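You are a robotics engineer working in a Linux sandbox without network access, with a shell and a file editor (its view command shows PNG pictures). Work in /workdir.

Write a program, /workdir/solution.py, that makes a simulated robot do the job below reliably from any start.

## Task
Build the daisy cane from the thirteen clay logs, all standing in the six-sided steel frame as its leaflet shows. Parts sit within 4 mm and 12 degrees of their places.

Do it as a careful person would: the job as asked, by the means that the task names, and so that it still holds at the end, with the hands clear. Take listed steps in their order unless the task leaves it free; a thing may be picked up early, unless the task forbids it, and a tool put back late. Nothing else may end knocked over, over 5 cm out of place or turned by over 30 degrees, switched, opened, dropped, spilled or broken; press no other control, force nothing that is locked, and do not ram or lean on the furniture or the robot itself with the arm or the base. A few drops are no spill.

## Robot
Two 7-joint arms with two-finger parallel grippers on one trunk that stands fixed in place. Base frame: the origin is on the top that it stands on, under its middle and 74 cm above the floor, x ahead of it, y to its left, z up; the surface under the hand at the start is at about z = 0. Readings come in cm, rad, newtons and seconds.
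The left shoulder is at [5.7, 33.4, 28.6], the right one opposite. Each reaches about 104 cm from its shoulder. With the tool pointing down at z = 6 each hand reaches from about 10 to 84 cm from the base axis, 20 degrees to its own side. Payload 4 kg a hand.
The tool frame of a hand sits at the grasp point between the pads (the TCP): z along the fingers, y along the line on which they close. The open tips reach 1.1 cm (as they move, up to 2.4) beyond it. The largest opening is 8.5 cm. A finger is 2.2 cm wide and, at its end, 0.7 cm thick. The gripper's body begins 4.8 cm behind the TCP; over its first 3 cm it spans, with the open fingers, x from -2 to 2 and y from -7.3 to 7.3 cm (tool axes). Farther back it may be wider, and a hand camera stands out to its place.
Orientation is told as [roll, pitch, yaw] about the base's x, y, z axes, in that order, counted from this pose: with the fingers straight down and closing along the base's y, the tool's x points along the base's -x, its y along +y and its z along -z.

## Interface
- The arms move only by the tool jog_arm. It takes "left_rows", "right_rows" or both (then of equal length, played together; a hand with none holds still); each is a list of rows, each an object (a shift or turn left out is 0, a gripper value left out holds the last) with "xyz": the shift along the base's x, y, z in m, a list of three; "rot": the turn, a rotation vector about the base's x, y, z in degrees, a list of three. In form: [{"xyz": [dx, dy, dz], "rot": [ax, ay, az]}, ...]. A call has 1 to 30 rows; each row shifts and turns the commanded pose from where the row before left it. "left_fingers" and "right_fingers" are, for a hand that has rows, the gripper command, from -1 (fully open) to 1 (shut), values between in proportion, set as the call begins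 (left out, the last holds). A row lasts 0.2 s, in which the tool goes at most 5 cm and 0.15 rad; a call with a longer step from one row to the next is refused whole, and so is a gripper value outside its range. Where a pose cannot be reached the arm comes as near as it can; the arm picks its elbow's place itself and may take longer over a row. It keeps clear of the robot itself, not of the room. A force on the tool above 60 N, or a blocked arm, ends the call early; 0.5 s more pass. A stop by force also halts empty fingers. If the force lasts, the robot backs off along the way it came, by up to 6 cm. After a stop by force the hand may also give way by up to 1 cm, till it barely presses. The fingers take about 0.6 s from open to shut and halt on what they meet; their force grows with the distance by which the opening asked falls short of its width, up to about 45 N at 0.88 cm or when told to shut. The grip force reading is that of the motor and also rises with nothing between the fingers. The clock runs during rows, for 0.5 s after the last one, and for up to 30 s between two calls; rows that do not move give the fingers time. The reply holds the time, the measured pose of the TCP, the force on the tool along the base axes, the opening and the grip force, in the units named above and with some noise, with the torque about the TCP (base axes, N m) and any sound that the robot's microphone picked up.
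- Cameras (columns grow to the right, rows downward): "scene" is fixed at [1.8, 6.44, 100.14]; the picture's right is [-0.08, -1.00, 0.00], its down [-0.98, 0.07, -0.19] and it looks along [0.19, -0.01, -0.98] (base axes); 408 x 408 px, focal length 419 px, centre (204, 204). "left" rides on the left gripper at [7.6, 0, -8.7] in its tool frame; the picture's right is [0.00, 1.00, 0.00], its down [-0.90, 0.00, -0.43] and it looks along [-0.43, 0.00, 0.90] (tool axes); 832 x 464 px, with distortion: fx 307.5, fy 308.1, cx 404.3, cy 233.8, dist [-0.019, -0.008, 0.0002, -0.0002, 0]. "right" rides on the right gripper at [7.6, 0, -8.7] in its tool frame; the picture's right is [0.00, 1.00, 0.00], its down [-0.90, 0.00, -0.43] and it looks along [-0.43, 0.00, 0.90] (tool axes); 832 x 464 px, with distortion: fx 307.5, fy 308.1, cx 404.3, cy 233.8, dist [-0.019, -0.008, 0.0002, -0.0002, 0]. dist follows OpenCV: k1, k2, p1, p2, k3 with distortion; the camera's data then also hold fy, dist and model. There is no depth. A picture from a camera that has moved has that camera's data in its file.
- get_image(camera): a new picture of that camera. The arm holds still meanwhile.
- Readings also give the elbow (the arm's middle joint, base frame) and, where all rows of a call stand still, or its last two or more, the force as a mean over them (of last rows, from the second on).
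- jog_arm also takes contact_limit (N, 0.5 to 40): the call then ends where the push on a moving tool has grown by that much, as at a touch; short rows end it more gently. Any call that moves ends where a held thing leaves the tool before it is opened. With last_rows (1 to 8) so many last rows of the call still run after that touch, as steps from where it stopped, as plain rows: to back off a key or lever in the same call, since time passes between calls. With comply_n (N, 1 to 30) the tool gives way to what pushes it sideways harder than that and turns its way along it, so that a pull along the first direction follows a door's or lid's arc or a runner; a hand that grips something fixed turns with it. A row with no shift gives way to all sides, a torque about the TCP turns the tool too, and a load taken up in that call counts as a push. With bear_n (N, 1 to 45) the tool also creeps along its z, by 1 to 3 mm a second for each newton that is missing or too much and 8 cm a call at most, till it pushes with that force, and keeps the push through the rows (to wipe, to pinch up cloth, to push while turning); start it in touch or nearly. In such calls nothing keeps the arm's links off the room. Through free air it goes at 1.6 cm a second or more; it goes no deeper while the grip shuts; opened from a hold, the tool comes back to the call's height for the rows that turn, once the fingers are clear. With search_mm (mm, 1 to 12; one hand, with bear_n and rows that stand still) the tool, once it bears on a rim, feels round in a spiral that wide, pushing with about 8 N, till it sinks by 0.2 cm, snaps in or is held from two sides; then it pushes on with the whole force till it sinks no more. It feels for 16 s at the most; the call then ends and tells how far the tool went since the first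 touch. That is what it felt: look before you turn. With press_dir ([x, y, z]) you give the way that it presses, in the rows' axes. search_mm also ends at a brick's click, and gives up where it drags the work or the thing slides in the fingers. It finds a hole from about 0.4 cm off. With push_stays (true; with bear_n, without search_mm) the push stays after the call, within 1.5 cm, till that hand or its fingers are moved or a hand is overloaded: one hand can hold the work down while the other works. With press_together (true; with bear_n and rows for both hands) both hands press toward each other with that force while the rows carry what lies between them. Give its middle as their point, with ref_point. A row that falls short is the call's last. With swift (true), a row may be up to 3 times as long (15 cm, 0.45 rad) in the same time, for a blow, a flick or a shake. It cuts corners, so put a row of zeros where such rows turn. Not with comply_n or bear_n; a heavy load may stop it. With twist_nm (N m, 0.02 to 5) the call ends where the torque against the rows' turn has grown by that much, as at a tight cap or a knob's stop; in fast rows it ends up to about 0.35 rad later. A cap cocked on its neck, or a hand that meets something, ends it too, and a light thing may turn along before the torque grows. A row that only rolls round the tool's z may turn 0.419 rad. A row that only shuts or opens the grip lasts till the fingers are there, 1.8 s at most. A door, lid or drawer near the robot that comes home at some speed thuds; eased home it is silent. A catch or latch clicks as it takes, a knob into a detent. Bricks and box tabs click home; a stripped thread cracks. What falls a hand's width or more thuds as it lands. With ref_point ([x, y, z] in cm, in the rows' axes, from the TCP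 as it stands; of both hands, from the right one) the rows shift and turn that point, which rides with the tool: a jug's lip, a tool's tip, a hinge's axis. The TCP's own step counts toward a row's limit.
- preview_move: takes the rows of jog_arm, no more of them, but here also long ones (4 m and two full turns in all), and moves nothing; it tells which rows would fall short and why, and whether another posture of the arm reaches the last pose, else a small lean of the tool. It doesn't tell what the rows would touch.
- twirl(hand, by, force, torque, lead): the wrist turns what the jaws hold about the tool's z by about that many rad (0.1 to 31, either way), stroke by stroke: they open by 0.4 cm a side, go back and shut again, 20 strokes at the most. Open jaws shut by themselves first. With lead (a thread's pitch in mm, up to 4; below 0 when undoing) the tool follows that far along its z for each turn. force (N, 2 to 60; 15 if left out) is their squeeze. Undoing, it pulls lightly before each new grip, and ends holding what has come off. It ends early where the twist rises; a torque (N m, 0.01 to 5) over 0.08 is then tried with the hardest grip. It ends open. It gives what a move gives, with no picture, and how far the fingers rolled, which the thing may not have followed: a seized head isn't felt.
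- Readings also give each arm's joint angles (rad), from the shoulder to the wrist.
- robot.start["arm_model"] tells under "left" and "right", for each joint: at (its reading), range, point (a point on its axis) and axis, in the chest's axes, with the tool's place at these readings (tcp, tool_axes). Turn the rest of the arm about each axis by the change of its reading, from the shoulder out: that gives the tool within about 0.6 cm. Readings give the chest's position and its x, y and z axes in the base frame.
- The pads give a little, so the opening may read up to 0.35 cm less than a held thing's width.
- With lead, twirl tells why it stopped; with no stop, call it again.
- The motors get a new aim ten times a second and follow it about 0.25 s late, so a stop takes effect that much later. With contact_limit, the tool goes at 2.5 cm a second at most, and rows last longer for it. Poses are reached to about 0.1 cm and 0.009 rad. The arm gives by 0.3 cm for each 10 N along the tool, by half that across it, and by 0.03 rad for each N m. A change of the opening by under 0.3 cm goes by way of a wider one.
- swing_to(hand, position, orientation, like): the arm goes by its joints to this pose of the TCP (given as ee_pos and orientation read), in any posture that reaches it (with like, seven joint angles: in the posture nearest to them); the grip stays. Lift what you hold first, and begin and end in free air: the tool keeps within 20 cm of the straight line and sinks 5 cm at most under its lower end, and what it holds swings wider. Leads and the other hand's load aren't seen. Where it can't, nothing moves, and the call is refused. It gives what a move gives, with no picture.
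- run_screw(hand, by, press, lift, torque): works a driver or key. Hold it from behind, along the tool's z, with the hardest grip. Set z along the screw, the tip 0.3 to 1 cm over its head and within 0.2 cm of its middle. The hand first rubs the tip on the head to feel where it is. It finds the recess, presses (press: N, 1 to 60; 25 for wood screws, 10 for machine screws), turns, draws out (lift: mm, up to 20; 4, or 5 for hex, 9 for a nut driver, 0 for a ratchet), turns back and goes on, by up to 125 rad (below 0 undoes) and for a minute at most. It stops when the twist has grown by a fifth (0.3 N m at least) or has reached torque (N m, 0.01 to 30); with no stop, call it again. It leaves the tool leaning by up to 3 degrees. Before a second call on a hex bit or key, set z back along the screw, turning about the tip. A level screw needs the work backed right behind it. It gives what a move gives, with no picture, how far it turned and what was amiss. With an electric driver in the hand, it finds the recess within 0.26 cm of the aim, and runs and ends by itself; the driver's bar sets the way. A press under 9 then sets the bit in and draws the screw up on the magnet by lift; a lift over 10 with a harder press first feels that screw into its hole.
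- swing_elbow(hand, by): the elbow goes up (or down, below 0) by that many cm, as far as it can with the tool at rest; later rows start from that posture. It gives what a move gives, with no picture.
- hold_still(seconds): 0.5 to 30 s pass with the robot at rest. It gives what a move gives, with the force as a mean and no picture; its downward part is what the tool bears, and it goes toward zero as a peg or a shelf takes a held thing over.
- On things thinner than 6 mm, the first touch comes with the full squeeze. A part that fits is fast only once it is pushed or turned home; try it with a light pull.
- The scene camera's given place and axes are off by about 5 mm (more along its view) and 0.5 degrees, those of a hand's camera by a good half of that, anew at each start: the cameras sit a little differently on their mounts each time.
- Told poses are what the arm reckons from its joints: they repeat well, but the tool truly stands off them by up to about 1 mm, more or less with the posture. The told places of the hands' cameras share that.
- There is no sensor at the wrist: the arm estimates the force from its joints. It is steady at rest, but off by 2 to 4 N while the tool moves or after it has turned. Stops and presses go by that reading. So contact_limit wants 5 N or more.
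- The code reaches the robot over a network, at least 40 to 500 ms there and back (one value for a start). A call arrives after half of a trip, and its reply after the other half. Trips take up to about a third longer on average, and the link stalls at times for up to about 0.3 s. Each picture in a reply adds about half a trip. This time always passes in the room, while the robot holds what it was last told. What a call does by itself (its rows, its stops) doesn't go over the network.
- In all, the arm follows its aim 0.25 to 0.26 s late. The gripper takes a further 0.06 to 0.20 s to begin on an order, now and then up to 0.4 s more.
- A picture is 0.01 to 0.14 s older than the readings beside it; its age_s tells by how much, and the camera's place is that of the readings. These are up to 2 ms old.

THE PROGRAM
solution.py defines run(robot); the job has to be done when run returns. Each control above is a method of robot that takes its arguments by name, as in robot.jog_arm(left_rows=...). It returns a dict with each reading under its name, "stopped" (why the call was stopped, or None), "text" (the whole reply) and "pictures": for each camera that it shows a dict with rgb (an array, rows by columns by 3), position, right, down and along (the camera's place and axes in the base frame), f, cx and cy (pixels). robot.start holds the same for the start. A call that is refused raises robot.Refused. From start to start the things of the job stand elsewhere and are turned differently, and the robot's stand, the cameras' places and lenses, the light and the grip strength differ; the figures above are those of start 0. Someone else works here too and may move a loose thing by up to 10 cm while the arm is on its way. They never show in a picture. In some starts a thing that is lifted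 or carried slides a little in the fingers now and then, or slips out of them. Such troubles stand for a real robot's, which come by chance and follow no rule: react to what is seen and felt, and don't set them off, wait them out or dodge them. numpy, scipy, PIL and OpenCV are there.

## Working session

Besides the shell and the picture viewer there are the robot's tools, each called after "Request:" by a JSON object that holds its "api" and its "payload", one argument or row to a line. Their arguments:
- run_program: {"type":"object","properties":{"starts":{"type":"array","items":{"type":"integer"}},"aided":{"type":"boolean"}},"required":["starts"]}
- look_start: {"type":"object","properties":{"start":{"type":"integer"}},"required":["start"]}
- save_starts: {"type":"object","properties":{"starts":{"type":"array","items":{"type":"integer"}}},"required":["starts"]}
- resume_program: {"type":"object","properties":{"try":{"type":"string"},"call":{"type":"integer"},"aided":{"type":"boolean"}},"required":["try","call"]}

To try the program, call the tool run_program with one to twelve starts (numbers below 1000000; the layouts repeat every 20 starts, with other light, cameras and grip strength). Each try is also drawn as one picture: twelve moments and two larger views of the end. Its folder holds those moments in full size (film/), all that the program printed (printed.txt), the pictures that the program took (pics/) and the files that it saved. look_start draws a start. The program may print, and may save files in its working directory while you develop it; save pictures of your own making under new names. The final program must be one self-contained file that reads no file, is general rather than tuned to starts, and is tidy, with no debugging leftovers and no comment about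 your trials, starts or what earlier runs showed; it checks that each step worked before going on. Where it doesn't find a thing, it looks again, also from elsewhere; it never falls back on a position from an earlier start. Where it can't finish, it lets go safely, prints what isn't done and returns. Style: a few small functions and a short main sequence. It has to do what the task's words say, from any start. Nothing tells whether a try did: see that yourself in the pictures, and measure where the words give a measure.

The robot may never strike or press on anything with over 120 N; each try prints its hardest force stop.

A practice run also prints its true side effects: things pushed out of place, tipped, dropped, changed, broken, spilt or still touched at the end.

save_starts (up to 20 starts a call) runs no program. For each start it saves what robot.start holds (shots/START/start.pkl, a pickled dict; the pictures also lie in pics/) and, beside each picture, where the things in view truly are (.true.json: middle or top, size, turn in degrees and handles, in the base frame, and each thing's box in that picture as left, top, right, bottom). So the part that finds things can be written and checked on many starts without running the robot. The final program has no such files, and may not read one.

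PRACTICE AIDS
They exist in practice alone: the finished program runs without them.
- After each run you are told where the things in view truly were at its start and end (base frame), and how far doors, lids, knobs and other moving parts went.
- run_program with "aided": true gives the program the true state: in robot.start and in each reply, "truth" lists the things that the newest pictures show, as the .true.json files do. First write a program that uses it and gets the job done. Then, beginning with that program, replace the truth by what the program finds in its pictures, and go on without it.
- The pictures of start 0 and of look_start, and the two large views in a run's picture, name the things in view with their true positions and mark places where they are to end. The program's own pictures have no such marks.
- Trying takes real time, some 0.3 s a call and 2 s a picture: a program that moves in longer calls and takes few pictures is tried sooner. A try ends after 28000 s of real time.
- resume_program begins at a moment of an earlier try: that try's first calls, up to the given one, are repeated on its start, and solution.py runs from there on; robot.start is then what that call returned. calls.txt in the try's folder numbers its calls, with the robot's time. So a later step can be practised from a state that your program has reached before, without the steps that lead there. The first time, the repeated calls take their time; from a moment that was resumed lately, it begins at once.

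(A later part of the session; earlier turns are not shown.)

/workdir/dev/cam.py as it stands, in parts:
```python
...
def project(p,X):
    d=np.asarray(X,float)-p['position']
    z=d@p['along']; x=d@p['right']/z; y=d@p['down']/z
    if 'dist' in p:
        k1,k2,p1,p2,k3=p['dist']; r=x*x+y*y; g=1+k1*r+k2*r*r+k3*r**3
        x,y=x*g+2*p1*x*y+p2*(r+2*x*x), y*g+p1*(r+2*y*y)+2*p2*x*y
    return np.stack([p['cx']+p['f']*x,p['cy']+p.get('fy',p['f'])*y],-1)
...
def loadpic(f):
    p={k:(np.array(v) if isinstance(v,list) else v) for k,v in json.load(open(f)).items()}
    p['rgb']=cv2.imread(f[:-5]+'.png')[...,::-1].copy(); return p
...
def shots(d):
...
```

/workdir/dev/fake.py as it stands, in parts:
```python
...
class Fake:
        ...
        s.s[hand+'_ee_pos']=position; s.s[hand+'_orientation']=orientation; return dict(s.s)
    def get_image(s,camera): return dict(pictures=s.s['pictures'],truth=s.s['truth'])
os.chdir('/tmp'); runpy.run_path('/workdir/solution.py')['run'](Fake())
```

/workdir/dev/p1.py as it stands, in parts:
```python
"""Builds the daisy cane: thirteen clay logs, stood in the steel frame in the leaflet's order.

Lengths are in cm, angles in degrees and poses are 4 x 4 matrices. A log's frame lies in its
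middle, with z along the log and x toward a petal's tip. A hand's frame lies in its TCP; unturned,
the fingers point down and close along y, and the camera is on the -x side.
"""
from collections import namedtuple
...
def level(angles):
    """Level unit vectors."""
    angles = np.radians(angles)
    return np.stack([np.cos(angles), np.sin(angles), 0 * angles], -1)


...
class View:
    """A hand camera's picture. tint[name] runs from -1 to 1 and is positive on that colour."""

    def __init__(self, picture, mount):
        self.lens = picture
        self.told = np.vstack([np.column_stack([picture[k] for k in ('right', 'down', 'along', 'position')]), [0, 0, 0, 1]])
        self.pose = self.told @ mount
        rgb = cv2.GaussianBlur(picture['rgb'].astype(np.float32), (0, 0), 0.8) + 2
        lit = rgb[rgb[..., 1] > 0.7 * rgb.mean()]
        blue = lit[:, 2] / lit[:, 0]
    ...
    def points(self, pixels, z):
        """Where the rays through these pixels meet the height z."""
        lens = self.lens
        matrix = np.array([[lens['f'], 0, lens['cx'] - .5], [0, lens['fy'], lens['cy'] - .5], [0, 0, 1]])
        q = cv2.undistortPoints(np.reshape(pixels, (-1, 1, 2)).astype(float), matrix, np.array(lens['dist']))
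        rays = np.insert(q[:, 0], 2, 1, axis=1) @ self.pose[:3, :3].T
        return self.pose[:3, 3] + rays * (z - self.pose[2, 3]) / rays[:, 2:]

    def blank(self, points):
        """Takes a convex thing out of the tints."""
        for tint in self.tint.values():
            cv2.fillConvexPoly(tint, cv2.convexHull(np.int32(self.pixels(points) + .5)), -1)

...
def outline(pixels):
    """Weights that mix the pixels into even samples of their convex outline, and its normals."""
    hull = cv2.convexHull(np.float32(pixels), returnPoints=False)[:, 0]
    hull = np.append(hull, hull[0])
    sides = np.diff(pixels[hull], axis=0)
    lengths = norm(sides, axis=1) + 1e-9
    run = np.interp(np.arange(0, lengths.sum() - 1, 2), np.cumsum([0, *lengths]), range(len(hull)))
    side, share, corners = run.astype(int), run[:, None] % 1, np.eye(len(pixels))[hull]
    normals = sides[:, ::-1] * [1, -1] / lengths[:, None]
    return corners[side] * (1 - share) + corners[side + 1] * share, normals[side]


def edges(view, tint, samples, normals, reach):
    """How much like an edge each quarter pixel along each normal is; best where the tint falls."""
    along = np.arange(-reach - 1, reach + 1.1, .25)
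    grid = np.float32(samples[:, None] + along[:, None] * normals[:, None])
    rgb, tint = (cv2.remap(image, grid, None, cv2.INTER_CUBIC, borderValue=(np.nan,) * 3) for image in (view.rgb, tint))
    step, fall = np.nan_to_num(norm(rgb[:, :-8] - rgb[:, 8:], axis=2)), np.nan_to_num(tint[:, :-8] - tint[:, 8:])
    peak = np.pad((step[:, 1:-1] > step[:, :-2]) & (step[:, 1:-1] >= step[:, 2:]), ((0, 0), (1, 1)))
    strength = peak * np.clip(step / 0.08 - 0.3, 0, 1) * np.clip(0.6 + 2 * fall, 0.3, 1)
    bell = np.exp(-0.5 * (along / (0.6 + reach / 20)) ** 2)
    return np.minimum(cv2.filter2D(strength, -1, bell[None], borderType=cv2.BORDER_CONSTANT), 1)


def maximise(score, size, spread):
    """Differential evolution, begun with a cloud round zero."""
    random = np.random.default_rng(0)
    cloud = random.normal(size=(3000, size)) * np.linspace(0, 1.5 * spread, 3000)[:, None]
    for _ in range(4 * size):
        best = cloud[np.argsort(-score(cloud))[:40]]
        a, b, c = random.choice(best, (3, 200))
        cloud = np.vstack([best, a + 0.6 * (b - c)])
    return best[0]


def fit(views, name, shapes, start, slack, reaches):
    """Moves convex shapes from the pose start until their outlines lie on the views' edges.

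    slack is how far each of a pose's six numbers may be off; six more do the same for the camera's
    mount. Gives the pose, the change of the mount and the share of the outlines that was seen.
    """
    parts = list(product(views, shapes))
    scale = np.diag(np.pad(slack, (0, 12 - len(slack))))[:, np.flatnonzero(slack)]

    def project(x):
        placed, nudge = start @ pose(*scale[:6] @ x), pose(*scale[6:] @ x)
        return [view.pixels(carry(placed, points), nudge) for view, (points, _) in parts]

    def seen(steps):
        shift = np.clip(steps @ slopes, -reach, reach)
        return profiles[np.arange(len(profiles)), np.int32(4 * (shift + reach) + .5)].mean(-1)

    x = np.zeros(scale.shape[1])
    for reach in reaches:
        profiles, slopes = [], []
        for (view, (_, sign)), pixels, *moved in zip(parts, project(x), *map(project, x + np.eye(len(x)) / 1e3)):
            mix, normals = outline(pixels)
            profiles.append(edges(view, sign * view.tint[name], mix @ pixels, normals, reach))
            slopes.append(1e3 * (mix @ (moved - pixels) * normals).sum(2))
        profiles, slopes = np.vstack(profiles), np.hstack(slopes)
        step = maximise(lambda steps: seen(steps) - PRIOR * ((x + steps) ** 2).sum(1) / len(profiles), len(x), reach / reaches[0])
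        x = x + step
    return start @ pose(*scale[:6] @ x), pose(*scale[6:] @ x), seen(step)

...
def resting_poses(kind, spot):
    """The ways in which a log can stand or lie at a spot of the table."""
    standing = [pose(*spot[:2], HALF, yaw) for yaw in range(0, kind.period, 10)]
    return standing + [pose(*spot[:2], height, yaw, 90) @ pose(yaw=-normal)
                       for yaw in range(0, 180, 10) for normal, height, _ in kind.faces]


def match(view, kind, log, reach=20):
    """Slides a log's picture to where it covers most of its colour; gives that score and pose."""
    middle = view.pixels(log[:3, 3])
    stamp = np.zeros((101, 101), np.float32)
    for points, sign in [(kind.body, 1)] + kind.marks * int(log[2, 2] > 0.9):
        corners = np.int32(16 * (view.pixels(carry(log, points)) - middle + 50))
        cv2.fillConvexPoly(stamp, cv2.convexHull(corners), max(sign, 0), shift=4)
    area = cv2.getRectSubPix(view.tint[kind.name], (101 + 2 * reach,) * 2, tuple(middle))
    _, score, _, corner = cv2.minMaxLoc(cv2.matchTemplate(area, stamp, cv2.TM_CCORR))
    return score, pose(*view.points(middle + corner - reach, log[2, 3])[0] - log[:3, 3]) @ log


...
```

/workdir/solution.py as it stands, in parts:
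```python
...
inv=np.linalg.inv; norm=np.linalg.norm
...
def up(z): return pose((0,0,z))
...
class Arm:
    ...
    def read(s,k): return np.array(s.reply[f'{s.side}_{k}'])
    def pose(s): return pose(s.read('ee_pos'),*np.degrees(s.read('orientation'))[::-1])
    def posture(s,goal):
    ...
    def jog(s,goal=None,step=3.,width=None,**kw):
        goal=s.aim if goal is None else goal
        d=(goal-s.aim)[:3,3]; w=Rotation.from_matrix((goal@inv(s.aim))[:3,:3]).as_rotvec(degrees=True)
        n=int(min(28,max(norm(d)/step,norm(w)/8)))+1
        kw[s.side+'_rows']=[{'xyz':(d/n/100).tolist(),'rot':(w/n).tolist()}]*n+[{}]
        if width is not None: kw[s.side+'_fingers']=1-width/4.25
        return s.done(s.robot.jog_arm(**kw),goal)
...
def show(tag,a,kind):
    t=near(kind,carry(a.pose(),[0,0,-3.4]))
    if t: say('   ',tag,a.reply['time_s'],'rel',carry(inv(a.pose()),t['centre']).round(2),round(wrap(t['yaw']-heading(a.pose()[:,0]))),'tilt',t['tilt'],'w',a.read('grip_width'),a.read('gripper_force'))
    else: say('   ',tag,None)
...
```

View /workdir/dev/a.png

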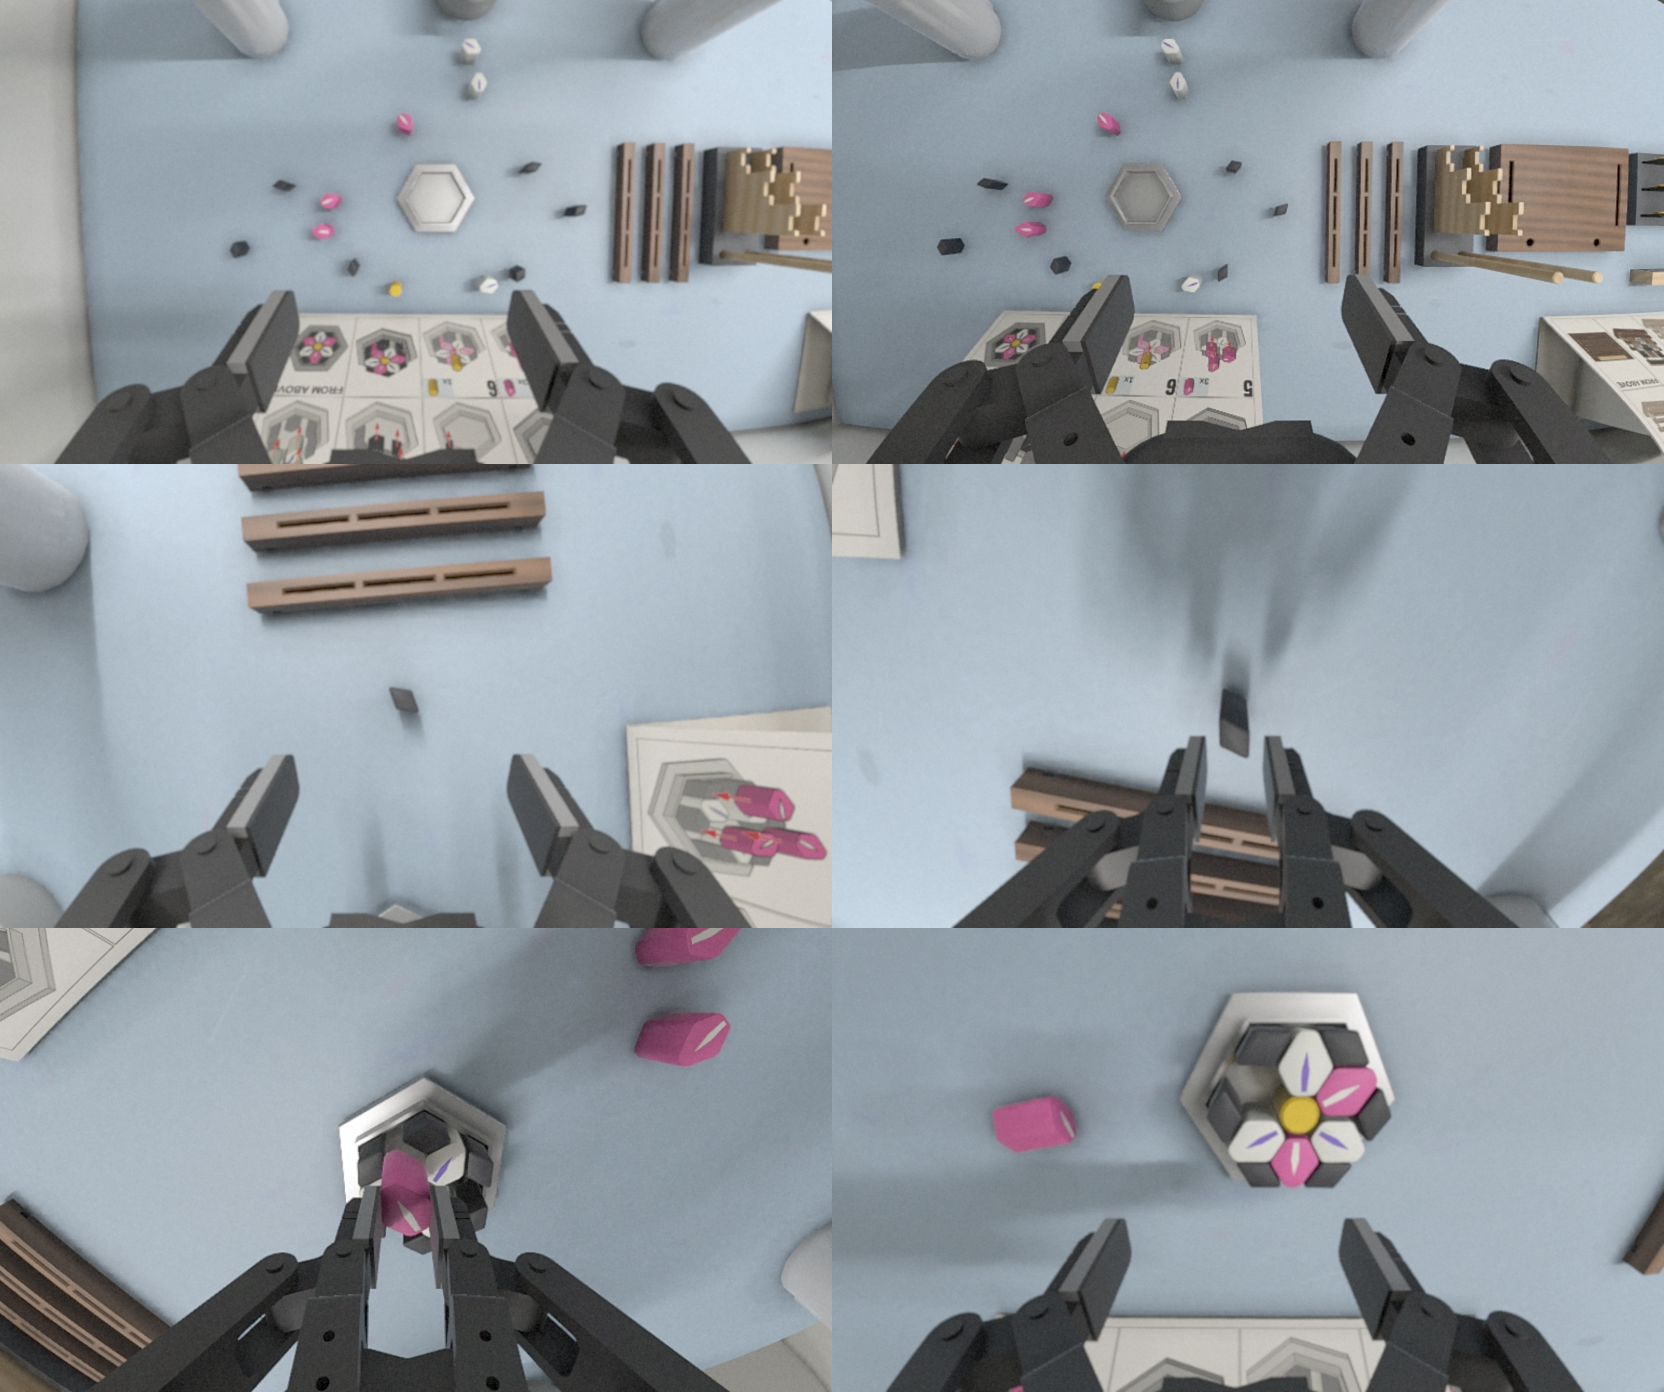

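```bash
cd /workdir && cat > dev/sol.py <<'EOF'
"""Builds the daisy cane: thirteen clay logs, stood in the steel frame in the leaflet's order.

Lengths are in cm, angles in degrees and poses are 4 x 4 matrices. A log's axes lie in its middle,
with z along the log and x toward a petal's tip. A hand's axes lie in its TCP; unturned, the
fingers point down and close along y, and the camera is on the -x side.
"""
from collections import Counter, namedtuple
from itertools import product

import cv2
import numpy as np
from numpy.linalg import inv, norm
from scipy.spatial.transform import Rotation


# ---------------------------------------------------------------- geometry

def pose(x=0., y=0., z=0., yaw=0., pitch=0., roll=0.):
    matrix = np.eye(4)
    matrix[:3, :3] = Rotation.from_euler('xyz', [roll, pitch, yaw], degrees=True).as_matrix()
    matrix[:3, 3] = x, y, z
    return matrix


def carry(matrix, points):
    return np.asarray(points) @ matrix[:3, :3].T + matrix[:3, 3]


def heading(vector):
    return np.degrees(np.arctan2(vector[1], vector[0]))


def wrap(angle, period=360):
    return (angle + period / 2) % period - period / 2


def level(angles):
    """Level unit vectors."""
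    angles = np.radians(angles)
    return np.stack([np.cos(angles), np.sin(angles), 0 * angles], -1)


def rim(faces, z, bevel=0.1):
    """Three rings on the bevelled top of a prism with faces (normal, distance, next corner's radius)."""
    points = []
    for (a, near, radius), (b, far, _) in zip(faces, faces[1:] + faces[:1]):
        corner = np.linalg.solve(level([a, b])[:, :2], [near - radius, far - radius])
        arc = level(a + np.linspace(0, (b - a) % 360, 5))
        points.append([[*corner, z - bevel * down] + (radius - bevel * inset) * arc
                       for down, inset in ((0, 1), (.3, .3), (1, 0))])
    return np.hstack(points)


def hexagon(distance, radius=0.1):
    return [(normal, distance, radius) for normal in range(0, 360, 60)]


# ---------------------------------------------------------------- the parts and the leaflet

HALF = 1.8  # half a log's length
FLOOR = 0.9  # height of the frame's floor
PLATE = np.vstack(rim(hexagon(5.38), FLOOR, 0.07))
FULL_FRAME = np.vstack([rim(hexagon(5.6), 0)[2], rim(hexagon(5.6), FLOOR)[2], rim(hexagon(4.3, 2), 4.7)[2]])
PETAL = [(0, 1.38, .4), (60, 1.01, .3), (120, 1.14, .38), (180, 1.38, .38), (240, 1.14, .3), (300, 1.01, .4)]
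RHOMB = [(normal, 0.725, 0.19) for normal in (30, 150, 210, 330)]
VEIN = np.array([(x, y, HALF) for x, y in ((-1.19, .128), (-1.19, -.128), (-.29, .187), (-.29, -.187), (.575, 0))])


class Kind:
    """A kind of log: its shape, and how it is held and brought into the frame.

    It looks the same every period degrees. The hand holds it at one of the turns, with the tips
    depth below its top. It goes down from entry to release, both told from its place.
    """

    def __init__(self, name, faces, period, turns, depth, entry, release):
        self.name, self.faces, self.period = name, faces, period
        self.turns, self.depth, self.entry, self.release = turns, depth, entry, release
        rings = rim(faces, HALF)
        self.top, self.body = rings[1], np.vstack([*rings, *rings * [1, 1, -1]])
        self.marks = [(VEIN, -1)] if faces is PETAL else []


KINDS = BLACK, WHITE, PINK, YELLOW = (
    Kind('black', RHOMB, 180, (60, 120, 240, 300), 1.5, pose(-.5, 0, 4.5), pose(z=.03)),
    Kind('white', PETAL, 360, (90, 270), 1.3, pose(-.1, 0, 4.5, 0, 4), pose(.1, 0, .1, 0, 4)),
    Kind('pink', PETAL, 360, (30, 150, 210, 330), 0.95, pose(z=4.5), pose(z=1.07)),
    Kind('yellow', hexagon(.895, .895), 10, range(0, 360, 30), 0.95, pose(z=4.5), pose(z=1.07)))
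LEAFLET = ((BLACK, 3.555, (30, -30, -90, -150, 150, 90)), (WHITE, 2.41, (60, -60, 180)),
           (PINK, 2.41, (0, 120, -120)), (YELLOW, 0, (0,)))


class Slot(namedtuple('Slot', 'kind radius angle')):
    def place(self, frame):
        return frame @ pose(yaw=self.angle) @ pose(self.radius, 0, FLOOR + HALF)

    def error(self, frame, log):
        """How far a log is from this place, as a share of the 4 mm and 12 degrees allowed."""
        off = inv(self.place(frame)) @ log
        return max(norm(off[:2, 3]) / 0.4, abs(wrap(heading(off[:, 0]), self.kind.period)) / 12)


SLOTS = [Slot(kind, radius, angle) for kind, radius, angles in LEAFLET for angle in angles]


# ---------------------------------------------------------------- seeing

class View:
    """A hand camera's picture. tint[name] runs from -1 to 1 and is positive on that colour."""

    def __init__(self, picture, mount):
        self.lens = picture
        told = np.column_stack([picture[key] for key in ('right', 'down', 'along', 'position')])
        self.pose = np.vstack([told, [0, 0, 0, 1]]) @ mount
        rgb = cv2.GaussianBlur(picture['rgb'].astype(np.float32), (0, 0), 0.8) + 2
        lit = rgb[rgb[..., 1] > 0.7 * rgb.mean()]
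        blue = lit[:, 2] / lit[:, 0]
        self.rgb = rgb / np.median(lit[blue > 0.93 * np.percentile(blue, 85)], 0)  # the table is 1
        (r, g, b), light = cv2.split(self.rgb), self.rgb.mean(2)
        warm = (r - b) / (r + b)
        pink = np.minimum(((r + b) / 2 - g) / light / 0.32, warm / 0.1) - 1
        yellow = (g - b) / light / 0.5 - 1
        white = np.minimum(warm / 0.06 - 1, -3 * np.maximum(pink, yellow))
        black = (0.36 + np.clip(2.5 * warm, 0, 0.2) - light) / 0.25
        self.tint = dict(zip(('black', 'white', 'pink', 'yellow'), np.clip([black, white, pink, yellow], -1, 1)))

    def pixels(self, points, nudge=np.eye(4)):
        ahead = carry(inv(self.pose @ nudge), points)
        q = ahead[..., :2] / ahead[..., 2:]
        r = np.minimum((q * q).sum(-1, keepdims=True), 3)
        k1, k2, p1, p2, k3 = self.lens['dist']
        q = q * (1 + k1 * r + k2 * r ** 2 + k3 * r ** 3 + 2 * q @ [[p2], [p1]]) + r * [p2, p1]
        return q * [self.lens['f'], self.lens['fy']] + [self.lens['cx'] - .5, self.lens['cy'] - .5]

    def points(self, pixels, z):
        """Where the rays through these pixels meet the height z."""
        lens = self.lens
        matrix = np.array([[lens['f'], 0, lens['cx'] - .5], [0, lens['fy'], lens['cy'] - .5], [0, 0, 1]])
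        q = cv2.undistortPoints(np.reshape(pixels, (-1, 1, 2)).astype(float), matrix, np.array(lens['dist']))
        rays = np.insert(q[:, 0], 2, 1, axis=1) @ self.pose[:3, :3].T
        return self.pose[:3, 3] + rays * (z - self.pose[2, 3]) / rays[:, 2:]

    def blank(self, points):
        """Takes a convex thing out of the tints."""
        for tint in self.tint.values():
            cv2.fillConvexPoly(tint, cv2.convexHull(np.int32(self.pixels(points) + .5)), -1)

    def patches(self, name, z, least, most):
        """Patches of a colour and a size (cm2): their outlines, and how much of each borders on bare table."""
        table = cv2.dilate(np.uint8(np.max(list(self.tint.values()), 0) < 0), np.ones((7, 7)))
        mask = cv2.morphologyEx(np.uint8(self.tint[name] > 0), cv2.MORPH_OPEN, np.ones((3, 3)))
        for border in cv2.findContours(mask, cv2.RETR_LIST, cv2.CHAIN_APPROX_NONE)[0]:
            points, bare = self.points(border, z), table[border[:, 0, 1], border[:, 0, 0]].mean()
            if (least < cv2.contourArea(np.float32(points[:, :2]), oriented=True) < most and bare > 0.4
                    and cv2.mean(self.tint[name], cv2.fillPoly(0 * mask, [border], 1))[0] > 0.15):
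                yield points, bare

    def cover(self, name, points):
        """The mean tint inside a convex shape."""
        inner = self.pixels(0.7 * points + 0.3 * points.mean(0))
        return cv2.remap(self.tint[name], np.float32([inner]), None, cv2.INTER_LINEAR).mean()


def outline(pixels):
    """Weights that mix the pixels into even samples of their convex outline, and its normals."""
    hull = cv2.convexHull(np.float32(pixels), returnPoints=False)[:, 0]
    hull = np.append(hull, hull[0])
    sides = np.diff(pixels[hull], axis=0)
    lengths = norm(sides, axis=1) + 1e-9
    steps = np.interp(np.arange(0, lengths.sum() - 1, 2), np.cumsum([0, *lengths]), range(len(hull)))
    side, share, corners = steps.astype(int), steps[:, None] % 1, np.eye(len(pixels))[hull]
    normals = sides[:, ::-1] * [1, -1] / lengths[:, None]
    return corners[side] * (1 - share) + corners[side + 1] * share, normals[side]


def edges(view, tint, samples, normals, reach):
    """How much like an edge each quarter pixel along each normal is; best where the tint falls."""
    along = np.arange(-reach - 1, reach + 1.1, .25)
    grid = np.float32(samples[:, None] + along[:, None] * normals[:, None])
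    rgb, tint = (cv2.remap(image, grid, None, cv2.INTER_CUBIC, borderValue=(np.nan,) * 3) for image in (view.rgb, tint))
    step, fall = np.nan_to_num(norm(rgb[:, :-8] - rgb[:, 8:], axis=2)), np.nan_to_num(tint[:, :-8] - tint[:, 8:])
    peak = np.pad((step[:, 1:-1] > step[:, :-2]) & (step[:, 1:-1] >= step[:, 2:]), ((0, 0), (1, 1)))
    strength = peak * np.clip(step / 0.08 - 0.3, 0, 1) * np.clip(0.6 + 2 * fall, 0.3, 1)
    bell = np.exp(-0.5 * (along / (0.6 + reach / 20)) ** 2)
    return np.minimum(cv2.filter2D(strength, -1, bell[None], borderType=cv2.BORDER_CONSTANT), 1)


def maximise(score, size, spread):
    """Differential evolution, begun with a cloud round zero."""
    random = np.random.default_rng(0)
    cloud = random.normal(size=(3000, size)) * np.linspace(0, 1.5 * spread, 3000)[:, None]
    for _ in range(4 * size):
        best = cloud[np.argsort(-score(cloud))[:40]]
        a, b, c = random.choice(best, (3, 200))
        cloud = np.vstack([best, a + 0.6 * (b - c)])
    return best[0]


def fit(views, name, shapes, start, slack, reaches):
    """Moves convex shapes from the pose start until their outlines lie on the views' edges.

    A shape is its points and the sign of the tint inside it. slack is how far each of a pose's six
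    numbers may be off; six more do the same for the camera's mount. Each pass looks for edges within
    its reach (pixels). Gives the pose, the change of the mount and the share of the outlines seen.
    """
    parts = list(product(views, shapes))
    scale = np.diag(np.pad(slack, (0, 12 - len(slack))))[:, np.flatnonzero(slack)]

    def project(x):
        placed, nudge = start @ pose(*scale[:6] @ x), pose(*scale[6:] @ x)
        return [view.pixels(carry(placed, points), nudge) for view, (points, _) in parts]

    def seen(steps):
        shift = np.clip(steps @ slopes, -reach, reach)
        return profiles[np.arange(len(profiles)), np.int32(4 * (shift + reach) + .5)].sum(-1)

    x = np.zeros(scale.shape[1])
    for reach in reaches:
        profiles, slopes = [], []
        for (view, (_, sign)), pixels, *moved in zip(parts, project(x), *map(project, x + np.eye(len(x)) / 1e3)):
            mix, normals = outline(pixels)
            profiles.append(edges(view, sign * view.tint[name], mix @ pixels, normals, reach))
            slopes.append(1e3 * (mix @ (moved - pixels) * normals).sum(2))
        profiles, slopes = np.vstack(profiles), np.hstack(slopes)
        step = maximise(lambda steps: seen(steps) - ((x + steps) ** 2).sum(1), len(x), reach / reaches[0])
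        x = x + step
    return start @ pose(*scale[:6] @ x), pose(*scale[6:] @ x), seen(step) / len(profiles)


def standing(log):
    return log[2, 2] > 0.9


def fit_log(views, kind, log, shapes, axes, slack, reaches):
    """Refines a log's pose, with slack along and about these axes. None if the log isn't there."""
    shapes = [(carry(inv(axes) @ log, points), sign) for points, sign in shapes + kind.marks * int(standing(log))]
    moved, _, seen = fit(views, kind.name, shapes, axes, slack, reaches)
    cover = min(sign * np.mean([view.cover(kind.name, carry(moved, points)) for view in views])
                for points, sign in shapes if sign)
    note(kind, moved @ inv(axes) @ log, seen, cover)  #DEV
    return moved @ inv(axes) @ log if seen > 0.25 and cover > 0.25 else None


def resting_poses(kind, spot):
    """The ways in which a log can stand or lie at a spot of the table."""
    upright = [pose(*spot[:2], HALF, yaw) for yaw in range(0, kind.period, 10)]
    return upright + [pose(*spot[:2], height, yaw, 90) @ pose(yaw=-normal)
                      for yaw in range(0, 180, 10) for normal, height, _ in kind.faces]


def match(view, kind, log, reach=20):
    """Slides a log's picture to where it covers most of its colour; gives that score and pose."""
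    middle = view.pixels(log[:3, 3])
    stamp = np.zeros((101, 101), np.float32)
    for points, sign in [(kind.body, 1)] + kind.marks * int(standing(log)):
        corners = np.int32(16 * (view.pixels(carry(log, points)) - middle + 50))
        cv2.fillConvexPoly(stamp, cv2.convexHull(corners), max(sign, 0), shift=4)
    area = cv2.getRectSubPix(view.tint[kind.name], (101 + 2 * reach,) * 2, tuple(middle))
    _, score, _, corner = cv2.minMaxLoc(cv2.matchTemplate(area, stamp, cv2.TM_CCORR))
    return score, pose(*view.points(middle + corner - reach, log[2, 3])[0] - log[:3, 3]) @ log


def recognise(view, kind, spot):
    """The pose of the log at a spot of the table, or None."""
    _, log = max((match(view, kind, log) for log in resting_poses(kind, spot)), key=lambda found: found[0])
    return fit_log([view], kind, log, [(kind.body, 1)], pose(*log[:3, 3]), [.2, .2, 0, 6], (6, 3))


def spot_frame(view):
    """The rough pose of the frame's six-sided plate, or None."""
    found = []
    for (points, _), yaw in product(view.patches('white', FLOOR, 80, 135), range(-30, 30, 2)):
        out = ((points - points.mean(0)) @ level(yaw + np.arange(0, 360, 60)).T).max(1)
        found.append((out.std(), *points.mean(0)[:2], 0, yaw))
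    say('frame', np.round(min(found), 2) if found else None)  #DEV
    return pose(*min(found)[1:]) if found and min(found)[0] < 0.5 else None


Sighting = namedtuple('Sighting', 'kind spot outline bare')


def sightings(view, frame):
    """What may be logs on the clear part of the table, the likeliest and nearest to the frame first."""
    view.blank(carry(frame, FULL_FRAME))
    seen = [Sighting(kind, points.mean(0), points + [0, 0, HALF], bare)
            for kind in KINDS for points, bare in view.patches(kind.name, HALF, 1.2, 25)]
    seen = [s for s in seen if outward(frame, s.spot) < 0.95 and norm(COLUMNS - s.spot, axis=1).min() > 2.5]
    return sorted(seen, key=lambda s: norm(s.spot - frame[:3, 3]) - 400 * s.bare)


# ---------------------------------------------------------------- planning

TIP = 2.4  # from the TCP to the tips of the nearly shut fingers
WRIST = (0, 0, 31)
UPPER_ARM, FOREARM = 42.1, 31.4
COLUMNS = np.vstack([(x, y, z) + 4.5 * level(range(0, 360, 30))  # the robot's mast and the arms' bases
                     for x, y in ((0, 0), (6, 33), (6, -33)) for z in range(2, 36, 3)])
Grip = namedtuple('Grip', 'log hand width direct')


def hover(x, y, z, yaw, tilt=25):
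    """The hand's pose that has its camera look down from this point."""
    return pose(x, y, z, yaw, tilt) @ pose(7.6, 0, -8.7)


LOOKOUTS = [hover(36, 0, 50, 0, 22), hover(34, -18, 45, 90), hover(34, 18, 45, -90), hover(38, 0, 42, 180)]


def outward(frame, points):
    """0 in the middle of the clear space round the frame, and 1 at its border."""
    return (abs(points - frame[:3, 3] + [6, 5, 0])[..., :2] / [30, 48]).max()


def grips(kind, log):
    """The ways to pinch a log. With a direct one it can go straight into the frame."""
    depth = kind.depth if standing(log) else 2.1
    for flip, turn, lean in product((0, 180), range(0, 360, 30), (0, 15, -15, 30, -30, 60)):
        across, turned = kind.body @ level(turn + 90), log @ pose(roll=flip)
        tips = turned @ pose(yaw=turn) @ pose(0, (across.max() + across.min()) / 2, HALF - depth, 0, lean)
        if not standing(log):
            tips[2, 3] = carry(log, kind.body)[:, 2].min() + 0.2 + 1.1 * abs(tips[2, 0])
        if abs(tips[2, 1]) < 0.26 and -35 < heading((tips[2, 2], -tips[2, 0])) < 65:
            yield Grip(turned, tips @ pose(z=TIP), np.ptp(across), lean == 0 and turn in kind.turns)


def effort(arm, hand, width, clutter):
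    """How awkward a hand's pose is: close to other things, out of easy reach or out of the clear space."""
    boxes = [(0, 0, 1.1, width / 2 + 1.2, TIP), (0, 0, 1.2, width / 2 + 1.8, 1.7),  # x, z and half sizes
             (0, 5, 2, 6.5, 3), (-6, 10, 4.5, 4.5, 3), (0, 22, 4.7, 4.7, 14.5)]
    near = carry(inv(hand), clutter)
    gap = min((abs(near - (x, 0, z)) - half).max(1).min() for x, z, *half in boxes)
    stretch = abs(norm(carry(hand, WRIST) - arm.shoulder) - 48.5)
    out = outward(arm.frame, carry(hand, [WRIST, (-10, 0, 9)]))
    return 15 * max(0, 0.4 - gap) + (stretch / 17) ** 8 + 5 * out ** 8 + out - hand[2, 2]


# ---------------------------------------------------------------- moving

class Unfinished(Exception):
    """The job can't go on."""


class Arm:
    """One arm, with its own reckoning of its camera's mount and of the frame's pose."""

    def __init__(self, robot, side):
        self.robot, self.side, self.sign = robot, side, 1 if side == 'left' else -1
        self.shoulder = np.array([6, 33 * self.sign, 28.6])
        self.reply, self.mount, self.frame = robot.start, np.eye(4), None
        self.aim = self.pose()

    def read(self, name):
        return np.array(self.reply[f'{self.side}_{name}'])

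    def pose(self):
        return pose(*self.read('ee_pos'), *np.degrees(self.read('orientation'))[::-1])

    def holds(self):
        return self.read('gripper_force') > 5 and 1 < self.read('grip_width') < 4

    def posture(self, goal):
        """Rough joint angles for a pose, with the elbow up."""
        wrist = carry(goal, WRIST) - self.shoulder
        elbow = np.arccos(np.clip((wrist @ wrist - UPPER_ARM ** 2 - FOREARM ** 2) / (2 * UPPER_ARM * FOREARM), -1, 1))
        lift = (np.arctan2(norm(wrist[:2]), wrist[2])
                - np.arctan2(FOREARM * np.sin(elbow), UPPER_ARM + FOREARM * np.cos(elbow)))
        roll = np.clip(np.radians(wrap(180 + self.sign * (heading(wrist) - heading(goal[:, 0])))), -2.9, 2.9)
        return np.array([-self.sign * np.radians(heading(wrist)), lift, 0, elbow, 0, np.pi - lift - elbow, roll])

    def arrive(self, goal, control, **arguments):
        """Makes a call and tells whether the hand got to the goal."""
        try:
            self.reply = control(**arguments)
        except self.robot.Refused:
            return False
        there = not self.reply['stopped'] and norm((self.pose() - goal)[:3, 3]) < 0.5
        if not there: say('short', (self.pose() - goal)[:3, 3].round(2))  #DEV
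        self.aim = goal if there else self.pose()
        return there

    def swing(self, goal):
        return self.arrive(goal, self.robot.swing_to, hand=self.side, position=goal[:3, 3].tolist(),
                           orientation=Rotation.from_matrix(goal[:3, :3]).as_euler('xyz').tolist(),
                           like=self.posture(goal).tolist())

    def jog(self, goal, step=3., width=None, **arguments):
        """Goes in a straight line, step cm a row, and sets the opening."""
        shift = (goal - self.aim)[:3, 3]
        turn = Rotation.from_matrix((goal @ inv(self.aim))[:3, :3]).as_rotvec(degrees=True)
        count = int(min(28, max(norm(shift) / step, norm(turn) / 8))) + 1
        row = {'xyz': (shift / count / 100).tolist(), 'rot': (turn / count).tolist()}
        arguments[self.side + '_rows'] = [row] * count + [{}]
        if width is not None:
            arguments[self.side + '_fingers'] = float(np.clip(1 - width / 4.25, -1, 1))
        return self.arrive(goal, self.robot.jog_arm, **arguments)

    def rise(self, height, **arguments):
        return self.jog(pose(z=height) @ self.aim, **arguments)

    def settle(self, goal, **arguments):
        """Jogs to a pose and takes out what the arm falls short by."""
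        there = self.jog(goal, **arguments)
        for _ in range(3):
            short = (goal - self.pose())[:3, 3]
            if there and norm(short[:2]) > 0.035:
                there = self.jog(pose(*0.8 * short) @ self.aim)
        return there

    def lower(self, goal, step=0.3):
        """Goes down gently until the goal or a touch; gives the height left."""
        self.jog(pose(*(goal - self.pose())[:3, 3]) @ self.aim, step, contact_limit=6)
        return (self.pose() - goal)[2, 3]

    def pinch(self, width):
        """Squeezes gently, and follows a log that rolls onto a narrower side."""
        for _ in range(3):
            self.jog(self.aim, width=width - 0.5)
            if self.read('grip_width') > width - 0.2:
                break
            width = self.read('grip_width')
        return self.holds()

    def let_go(self):
        self.jog(self.aim, width=self.read('grip_width') + 0.5)
        self.rise(3, step=1)
        self.rise(4, width=8.5)

    def look(self):
        self.jog(self.aim)
        return View(self.robot.get_image(camera=self.side)['pictures'][self.side], self.mount)

    def park(self):
        return self.swing(pose(60, 33 * self.sign, 59, 180, 50))


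# ---------------------------------------------------------------- the job

class Bench:
    """The two arms, of which one works while the other is parked, and what they have seen."""

    def __init__(self, robot):
        self.arms = [Arm(robot, 'right'), Arm(robot, 'left')]
        self.arm = None
        self.placed, self.around, self.tries = {}, [], Counter()

    def clear_hands(self):
        for arm in self.arms:
            arm.rise(max(0, 40 - arm.aim[2, 3]))
        for arm in sorted(self.arms, key=lambda arm: -abs(arm.aim[1, 3])):
            arm.park()

    def use(self, arm):
        if arm is not self.arm:
            if self.arm:
                self.arm.swing(LOOKOUTS[-1])
                self.arm.park()
            self.arm = arm
            arm.swing(LOOKOUTS[-1])
        return arm

    def look_from(self, hand):
        """A view from the working arm, or else from the other; None if neither gets there."""
        for arm in sorted(self.arms, key=lambda arm: arm is not self.arm):
            if self.use(arm).swing(hand):
                return arm.look()

    def measure_frame(self, arm):
        """Finds the frame, and from views all round it its exact pose and the camera's mount."""
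        self.use(arm)
        for view in (arm.look() for lookout in LOOKOUTS if arm.swing(lookout)):
            rough = spot_frame(view)
            if rough is None:
                continue
            ahead = pose(*rough[:3, 3], heading(rough[:3, 3] - arm.shoulder))
            stations = ((20, 0, 4), (100, 0, 0), (180, -20, -1), (260, 0, 0), (340, 0, 4))
            views = [view] + [arm.look() for yaw, tilt, out in stations
                              if arm.swing(ahead @ pose(yaw=yaw) @ pose(out, 0, 10, 0, tilt))]
            slack = [1, 1, 0, 3, 0, 0] + [.3] * 6
            frame, mount, seen = fit(views, 'white', [(PLATE, 1)], rough, slack, (30, 12, 4, 3))
            say('CAL', arm.side, frame[:2, 3].round(2), heading(frame[:, 0]).round(1), mount[:3, 3].round(2), round(seen, 2)); keep(arm.side, (frame, mount))  #DEV
            if len(views) > 4 and seen > 0.5:
                arm.frame, arm.mount = frame, mount
                return
        raise Unfinished('the frame was not found')

    def inspect(self):
        """Looks which logs stand in the frame, and where."""
        arm, self.placed = self.arm, {}
        above = pose(*arm.frame[:3, 3], heading(arm.aim[:, 0]))
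        views = [arm.look() for side in (-3, 3) if arm.swing(above @ pose(3.6, side, 10.5))]
        if not views:
            raise Unfinished('the hand does not get over the frame')
        for slot in SLOTS:
            place = slot.place(arm.frame)
            log = fit_log(views, slot.kind, place, [(slot.kind.top, 1)], place, [.3, .3, .1, 10], (20, 5, 3))
            if log is not None:
                self.placed[slot] = log
        report(self)  #DEV

    def open_slots(self, allowed=1.):
        return [slot for slot in SLOTS
                if slot not in self.placed or slot.error(self.arm.frame, self.placed[slot]) > allowed]

    def next_slot(self):
        """The first empty place, or one before it whose log stands askew and can still be taken out."""
        for slot in self.open_slots(0.65):
            if slot not in self.placed:
                return slot
            if slot.kind in (BLACK, WHITE) and slot.kind is list(self.placed)[-1].kind and self.tries[slot] < 4:
                return slot

    def find(self, kind):
        """Searches the table for a log; gives its pose, or None, and points on what is close to it."""
        frame = self.arm.frame
        for survey in filter(None, map(self.look_from, LOOKOUTS)):
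            self.around = sightings(survey, frame)
            for spot in [seen.spot for seen in self.around if seen.kind is kind][:4]:
                view = self.look_from(hover(*spot[:2], 24, heading(frame[:3, 3] - spot)))
                close = sorted(sightings(view, frame), key=lambda seen: norm(seen.spot - spot)) if view else []
                for target in [seen for seen in close if seen.kind is kind and norm(seen.spot - spot) < 4]:
                    log = recognise(view, kind, target.spot)
                    if log is not None:
                        self.around += close
                        return log, [carry(frame, FULL_FRAME)] + [s.outline for s in close if norm(s.spot - target.spot) > 2.2]
        raise Unfinished(f'no {kind.name} log was found')

    def reach_over(self, kind, log, clutter):
        """Brings a hand over a log in the best way that an arm can; gives that grip, or None."""
        def cost(way):
            arm, grip = way
            return (effort(arm, grip.hand, grip.width, np.vstack([COLUMNS, *clutter]))
                    + (arm is not self.arm) + (0 if grip.direct else 3 + 2 * grip.width))

        for arm, grip in sorted(product(self.arms, grips(kind, log)), key=cost)[:20]:
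            say('  way', arm.side, grip.direct, round(cost((arm, grip)), 1), angles(grip.hand), round(grip.width, 2))  #DEV
            if self.use(arm).swing(pose(z=8) @ grip.hand):
                if arm.settle(pose(z=2.7) @ grip.hand, width=grip.width + 1):
                    return grip
                arm.rise(6)

    def pick(self, kind, log, clutter):
        """Picks a log up, after a last look at it; gives the grip, or None if it isn't held."""
        say('PICK', kind.name, log[:3, 3].round(1), angles(log))  #DEV
        grip = self.reach_over(kind, log, clutter)
        if grip is None:
            raise Unfinished(f'a {kind.name} log is out of reach')
        arm = self.arm
        now = fit_log([arm.look()], kind, log, [(kind.body, 1)], pose(*log[:3, 3]), [.2, .2, 0, 3], (14, 5, 3))
        if now is not None:
            shift = pose(*(now - log)[:3, 3])
            if arm.lower(shift @ grip.hand, 0.5) < 0.4 and arm.pinch(grip.width):
                grip = grip._replace(log=shift @ grip.log, hand=shift @ grip.hand)
                show('grip', arm, kind)  #DEV
                arm.rise(7.5, step=2)
                show('lift', arm, kind)  #DEV
                if arm.holds():
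                    return grip
        say('MISSED', now is not None)  #DEV
        arm.let_go()

    def insert(self, slot, grip):
        """Lowers the held log into its place, allowing for how it now sits in the fingers."""
        arm, kind, hold = self.arm, slot.kind, inv(grip.log) @ grip.hand
        if not arm.swing(pose(z=2.5) @ slot.place(arm.frame) @ kind.entry @ hold):
            return
        for nudge in ((0, 0), (0, 0), (.1, 0), (0, .1), (-.1, 0), (0, -.1)):
            place = slot.place(arm.frame) @ pose(*nudge)
            arm.jog(place @ kind.entry @ hold)
            view, hand = arm.look(), arm.pose()
            log = fit_log([view], kind, hand @ inv(hold), [(kind.body, 1)] + [(kind.top, 0)] * (kind is BLACK),
                          hand @ pose(z=-2), [.1, .03, .3, 1, 5, .3], (24, 8, 3))
            hold = hold if log is None else inv(log) @ hand
            show('over', arm, kind, inv(hold))  #DEV
            if not (arm.holds() and arm.settle(place @ kind.entry @ hold)):
                break
            if arm.lower(place @ kind.release @ hold) < 0.8 or not arm.holds():
                show('down', arm, kind)  #DEV
                return arm.let_go()
            say('STUCK'); arm.look()  #DEV
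            arm.rise((place @ kind.entry @ hold - arm.aim)[2, 3], step=1)
        arm.rise(2.5)

    def stand_aside(self, grip):
        """Stands the held log on a free spot near the frame."""
        arm, hold = self.arm, inv(grip.log) @ grip.hand
        clutter = np.vstack([COLUMNS, carry(arm.frame, FULL_FRAME)] + [seen.outline[::3] for seen in self.around])

        def cost(log):
            room = norm((clutter - log[:3, 3])[:, :2], axis=1).min()
            return effort(arm, log @ hold, grip.width + 2, clutter) + 3 * max(0, 5 - room) + norm((log - arm.aim)[:2, 3]) / 15

        spots = [arm.frame @ pose(yaw=bearing) @ pose(radius, 0, HALF, yaw)
                 for bearing in range(60, 301, 20) for radius in (11, 14, 17) for yaw in range(0, 360, 30)]
        for log in sorted(spots, key=cost)[:20]:
            say('  ASIDE', log[:3, 3].round(1), round(cost(log), 1), angles(log @ hold))  #DEV
            if arm.holds() and arm.swing(pose(z=8) @ log @ hold):
                if arm.lower(log @ hold) < 1:
                    show('aside', arm, None)  #DEV
                    return arm.let_go()
                arm.jog(pose(z=8) @ log @ hold)
        if arm.holds():
            raise Unfinished('there is no room to put a log down')

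    def fill(self, slot):
        """One try at a place. A log that lies, or is held awkwardly, is first stood up beside the frame."""
        self.tries[slot] += 1
        say('*', SLOTS.index(slot), slot.kind.name, 'AGAIN' * (slot in self.placed))  #DEV
        if slot in self.placed:
            others = [carry(log, other.kind.top) for other, log in self.placed.items() if other != slot]
            grip = self.pick(slot.kind, self.placed[slot], others)
        else:
            grip = self.pick(slot.kind, *self.find(slot.kind))
        if grip and grip.direct:
            self.insert(slot, grip)
        if grip and self.arm.holds():
            self.stand_aside(grip)
        if self.arm.read('grip_width') < 8:
            self.arm.let_go()


def run(robot):
    bench = Bench(robot)
    try:
        bench.clear_hands()
        for arm in bench.arms:
            bench.measure_frame(arm)
        while slot := bench.next_slot():
            if bench.tries[slot] > 7:
                raise Unfinished(f'a {slot.kind.name} log does not go into its place')
            bench.fill(slot)
            bench.inspect()
    except Unfinished as reason:
        print(f'Stopped: {reason}.')
    bench.clear_hands()
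    missing = [f'{slot.kind.name} log at {slot.angle} degrees' for slot in bench.open_slots()]
    print('Not in place: ' + ', '.join(missing) if missing else 'The cane is built.')
EOF
cat > dev/wrap.py <<'EOF'


# ---- dev wrapper ----
import json as _json, sys as _sys, time as _time, pickle as _pickle
_LOG = open('log.txt', 'w'); _CALLS = open('calls.jsonl', 'w'); _FITS = open('fits.jsonl', 'w'); _KEEP = {}; _EV = Counter()
def say(*a):
    print(f'[{_Spy.n}]', *a, file=_LOG, flush=True)
    for w in a:
        if isinstance(w, str) and w.strip().isupper() and w not in ('PICK', 'CAL', 'STOP'): _EV[w.strip()] += 1
def keep(k, v): _KEEP[k] = v; _pickle.dump(_KEEP, open('keep.pkl', 'wb'))
def angles(T): return Rotation.from_matrix(T[:3, :3]).as_euler('ZYX', degrees=True).round().astype(int) if abs(T[2, 0]) < .999 else 'lying'
def _near(name, p):
    c = [t for t in _Spy.truth or [] if name in t['name'] and 'log' in t['name']]
    return min(c, key=lambda t: norm(np.array(t['centre']) - p)) if c else None
def note(kind, log, seen, cover):
    who = _sys._getframe(2).f_code.co_name; t = _near(kind.name, log[:3, 3])
    print(_json.dumps(dict(n=_Spy.n, who=who, kind=kind.name, log=log.tolist(), seen=float(seen), cover=float(cover), true=t)), file=_FITS, flush=True)
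    if who != 'inspect': say('    fit', who, round(seen, 2), round(float(cover), 2), t and ((log[:3, 3] - t['centre']).round(2), round(wrap(heading(log[:, 0]) - t['yaw'], kind.period)), t['tilt']))
def show(tag, a, kind, est=None):
    t = _near(kind.name if kind else '', carry(a.pose(), [0, 0, -3]))
    say('   ', tag, a.reply['time_s'], t and (carry(inv(a.pose()), t['centre']).round(2), 'tilt', t['tilt']), 'w', a.read('grip_width'), a.read('gripper_force'),
        *([] if est is None else ['est', est[:3, 3].round(2), np.degrees(est[:2, 2]).round(1)]))
def report(b):
    F = pose(*b.arm.frame[:2, 3].round()); out = []
    for s in SLOTS:
        t = _near(s.kind.name, s.place(F)[:3, 3]); e = t and s.error(F, pose(*t['centre'], t['yaw']))
        there = t and norm(t['centre'] - s.place(F)[:3, 3]) < 1.5
        if s in b.placed or there:
            out.append((f'{s.error(b.arm.frame, b.placed[s]):.1f}' if s in b.placed else '-') + ('' if _Spy.truth is None else f'/{e:.1f}' + '!' * (abs(t['centre'][2] - 2.7) > .15) if there else '/-'))
    say('  placed', ' '.join(out))
class _Spy:
    n = 0; truth = None
    def __init__(s, robot):
        s._r = robot; s.Refused = robot.Refused; s.start = robot.start; _Spy.truth = robot.start.get('truth')
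    def __getattr__(s, name):
        def call(**kw):
            f = _sys._getframe(1); stack = []
            while f and f.f_code.co_name != 'run': stack.append(f.f_code.co_name); f = f.f_back
            try: r = getattr(s._r, name)(**kw)
            except s.Refused as e:
                say('REFUSED', name, stack[2:], {k: np.round(v, 2).tolist() for k, v in kw.items() if k in ('position', 'orientation')}, str(e)[:150]); raise
            _Spy.n += 1; _Spy.truth = r.get('truth')
            side = kw.get('hand') or kw.get('camera') or ('left' if 'left_rows' in kw else 'right')
            rec = dict(n=_Spy.n, call=name, side=side, stack=stack, tag=[w for w in stack if w in ('measure_frame', 'inspect', 'find', 'pick', 'insert', 'stand_aside', 'fill')][:1], t=r.get('time_s'), stopped=r.get('stopped'), heard=r.get('heard'), truth=r.get('truth'),
                       state={k[len(side) + 1:]: v for k, v in r.items() if k.startswith(side + '_')})
            print(_json.dumps(rec, default=lambda o: np.asarray(o).tolist()), file=_CALLS, flush=True)
            if r.get('stopped') or r.get('heard'): say('STOP', 'DROP' * ('left the tool' in (r.get('stopped') or '')), name, stack[2:], (r.get("stopped") or "")[:60], r.get("heard"), rec['state'].get('ee_pos'))
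            return r
        return call
_run = run
def run(robot):
    _run(_Spy(robot)); say('cpu', round(_time.process_time())); print(dict(_EV))
EOF
cat > dev/mk.sh <<'EOF'
#!/bin/sh
# dev build (with logging) or, with "final", the clean file
cd /workdir
if [ "$1" = final ]; then grep -v '#DEV$' dev/sol.py > solution.py; else cat dev/sol.py dev/wrap.py > solution.py; fi
grep -v '#DEV$' dev/sol.py > dev/clean.py
python3 -m py_compile solution.py
EOF
chmod +x dev/mk.sh; dev/mk.sh
cat > dev/u1.py <<'EOF'
import sys,time; sys.path.insert(0,'dev')
from cam import *
import sol; from sol import *
np.set_printoptions(precision=2,suppress=True,linewidth=170)
LAST=[None]
sol.note=lambda k,l,s,c: LAST.__setitem__(0,(l,s,c)); sol.say=lambda *a: None
CAL=pickle.load(open('dev/cal.pkl','rb'))
def work(item):
    (d,side),(f,m,F)=item; R=[]
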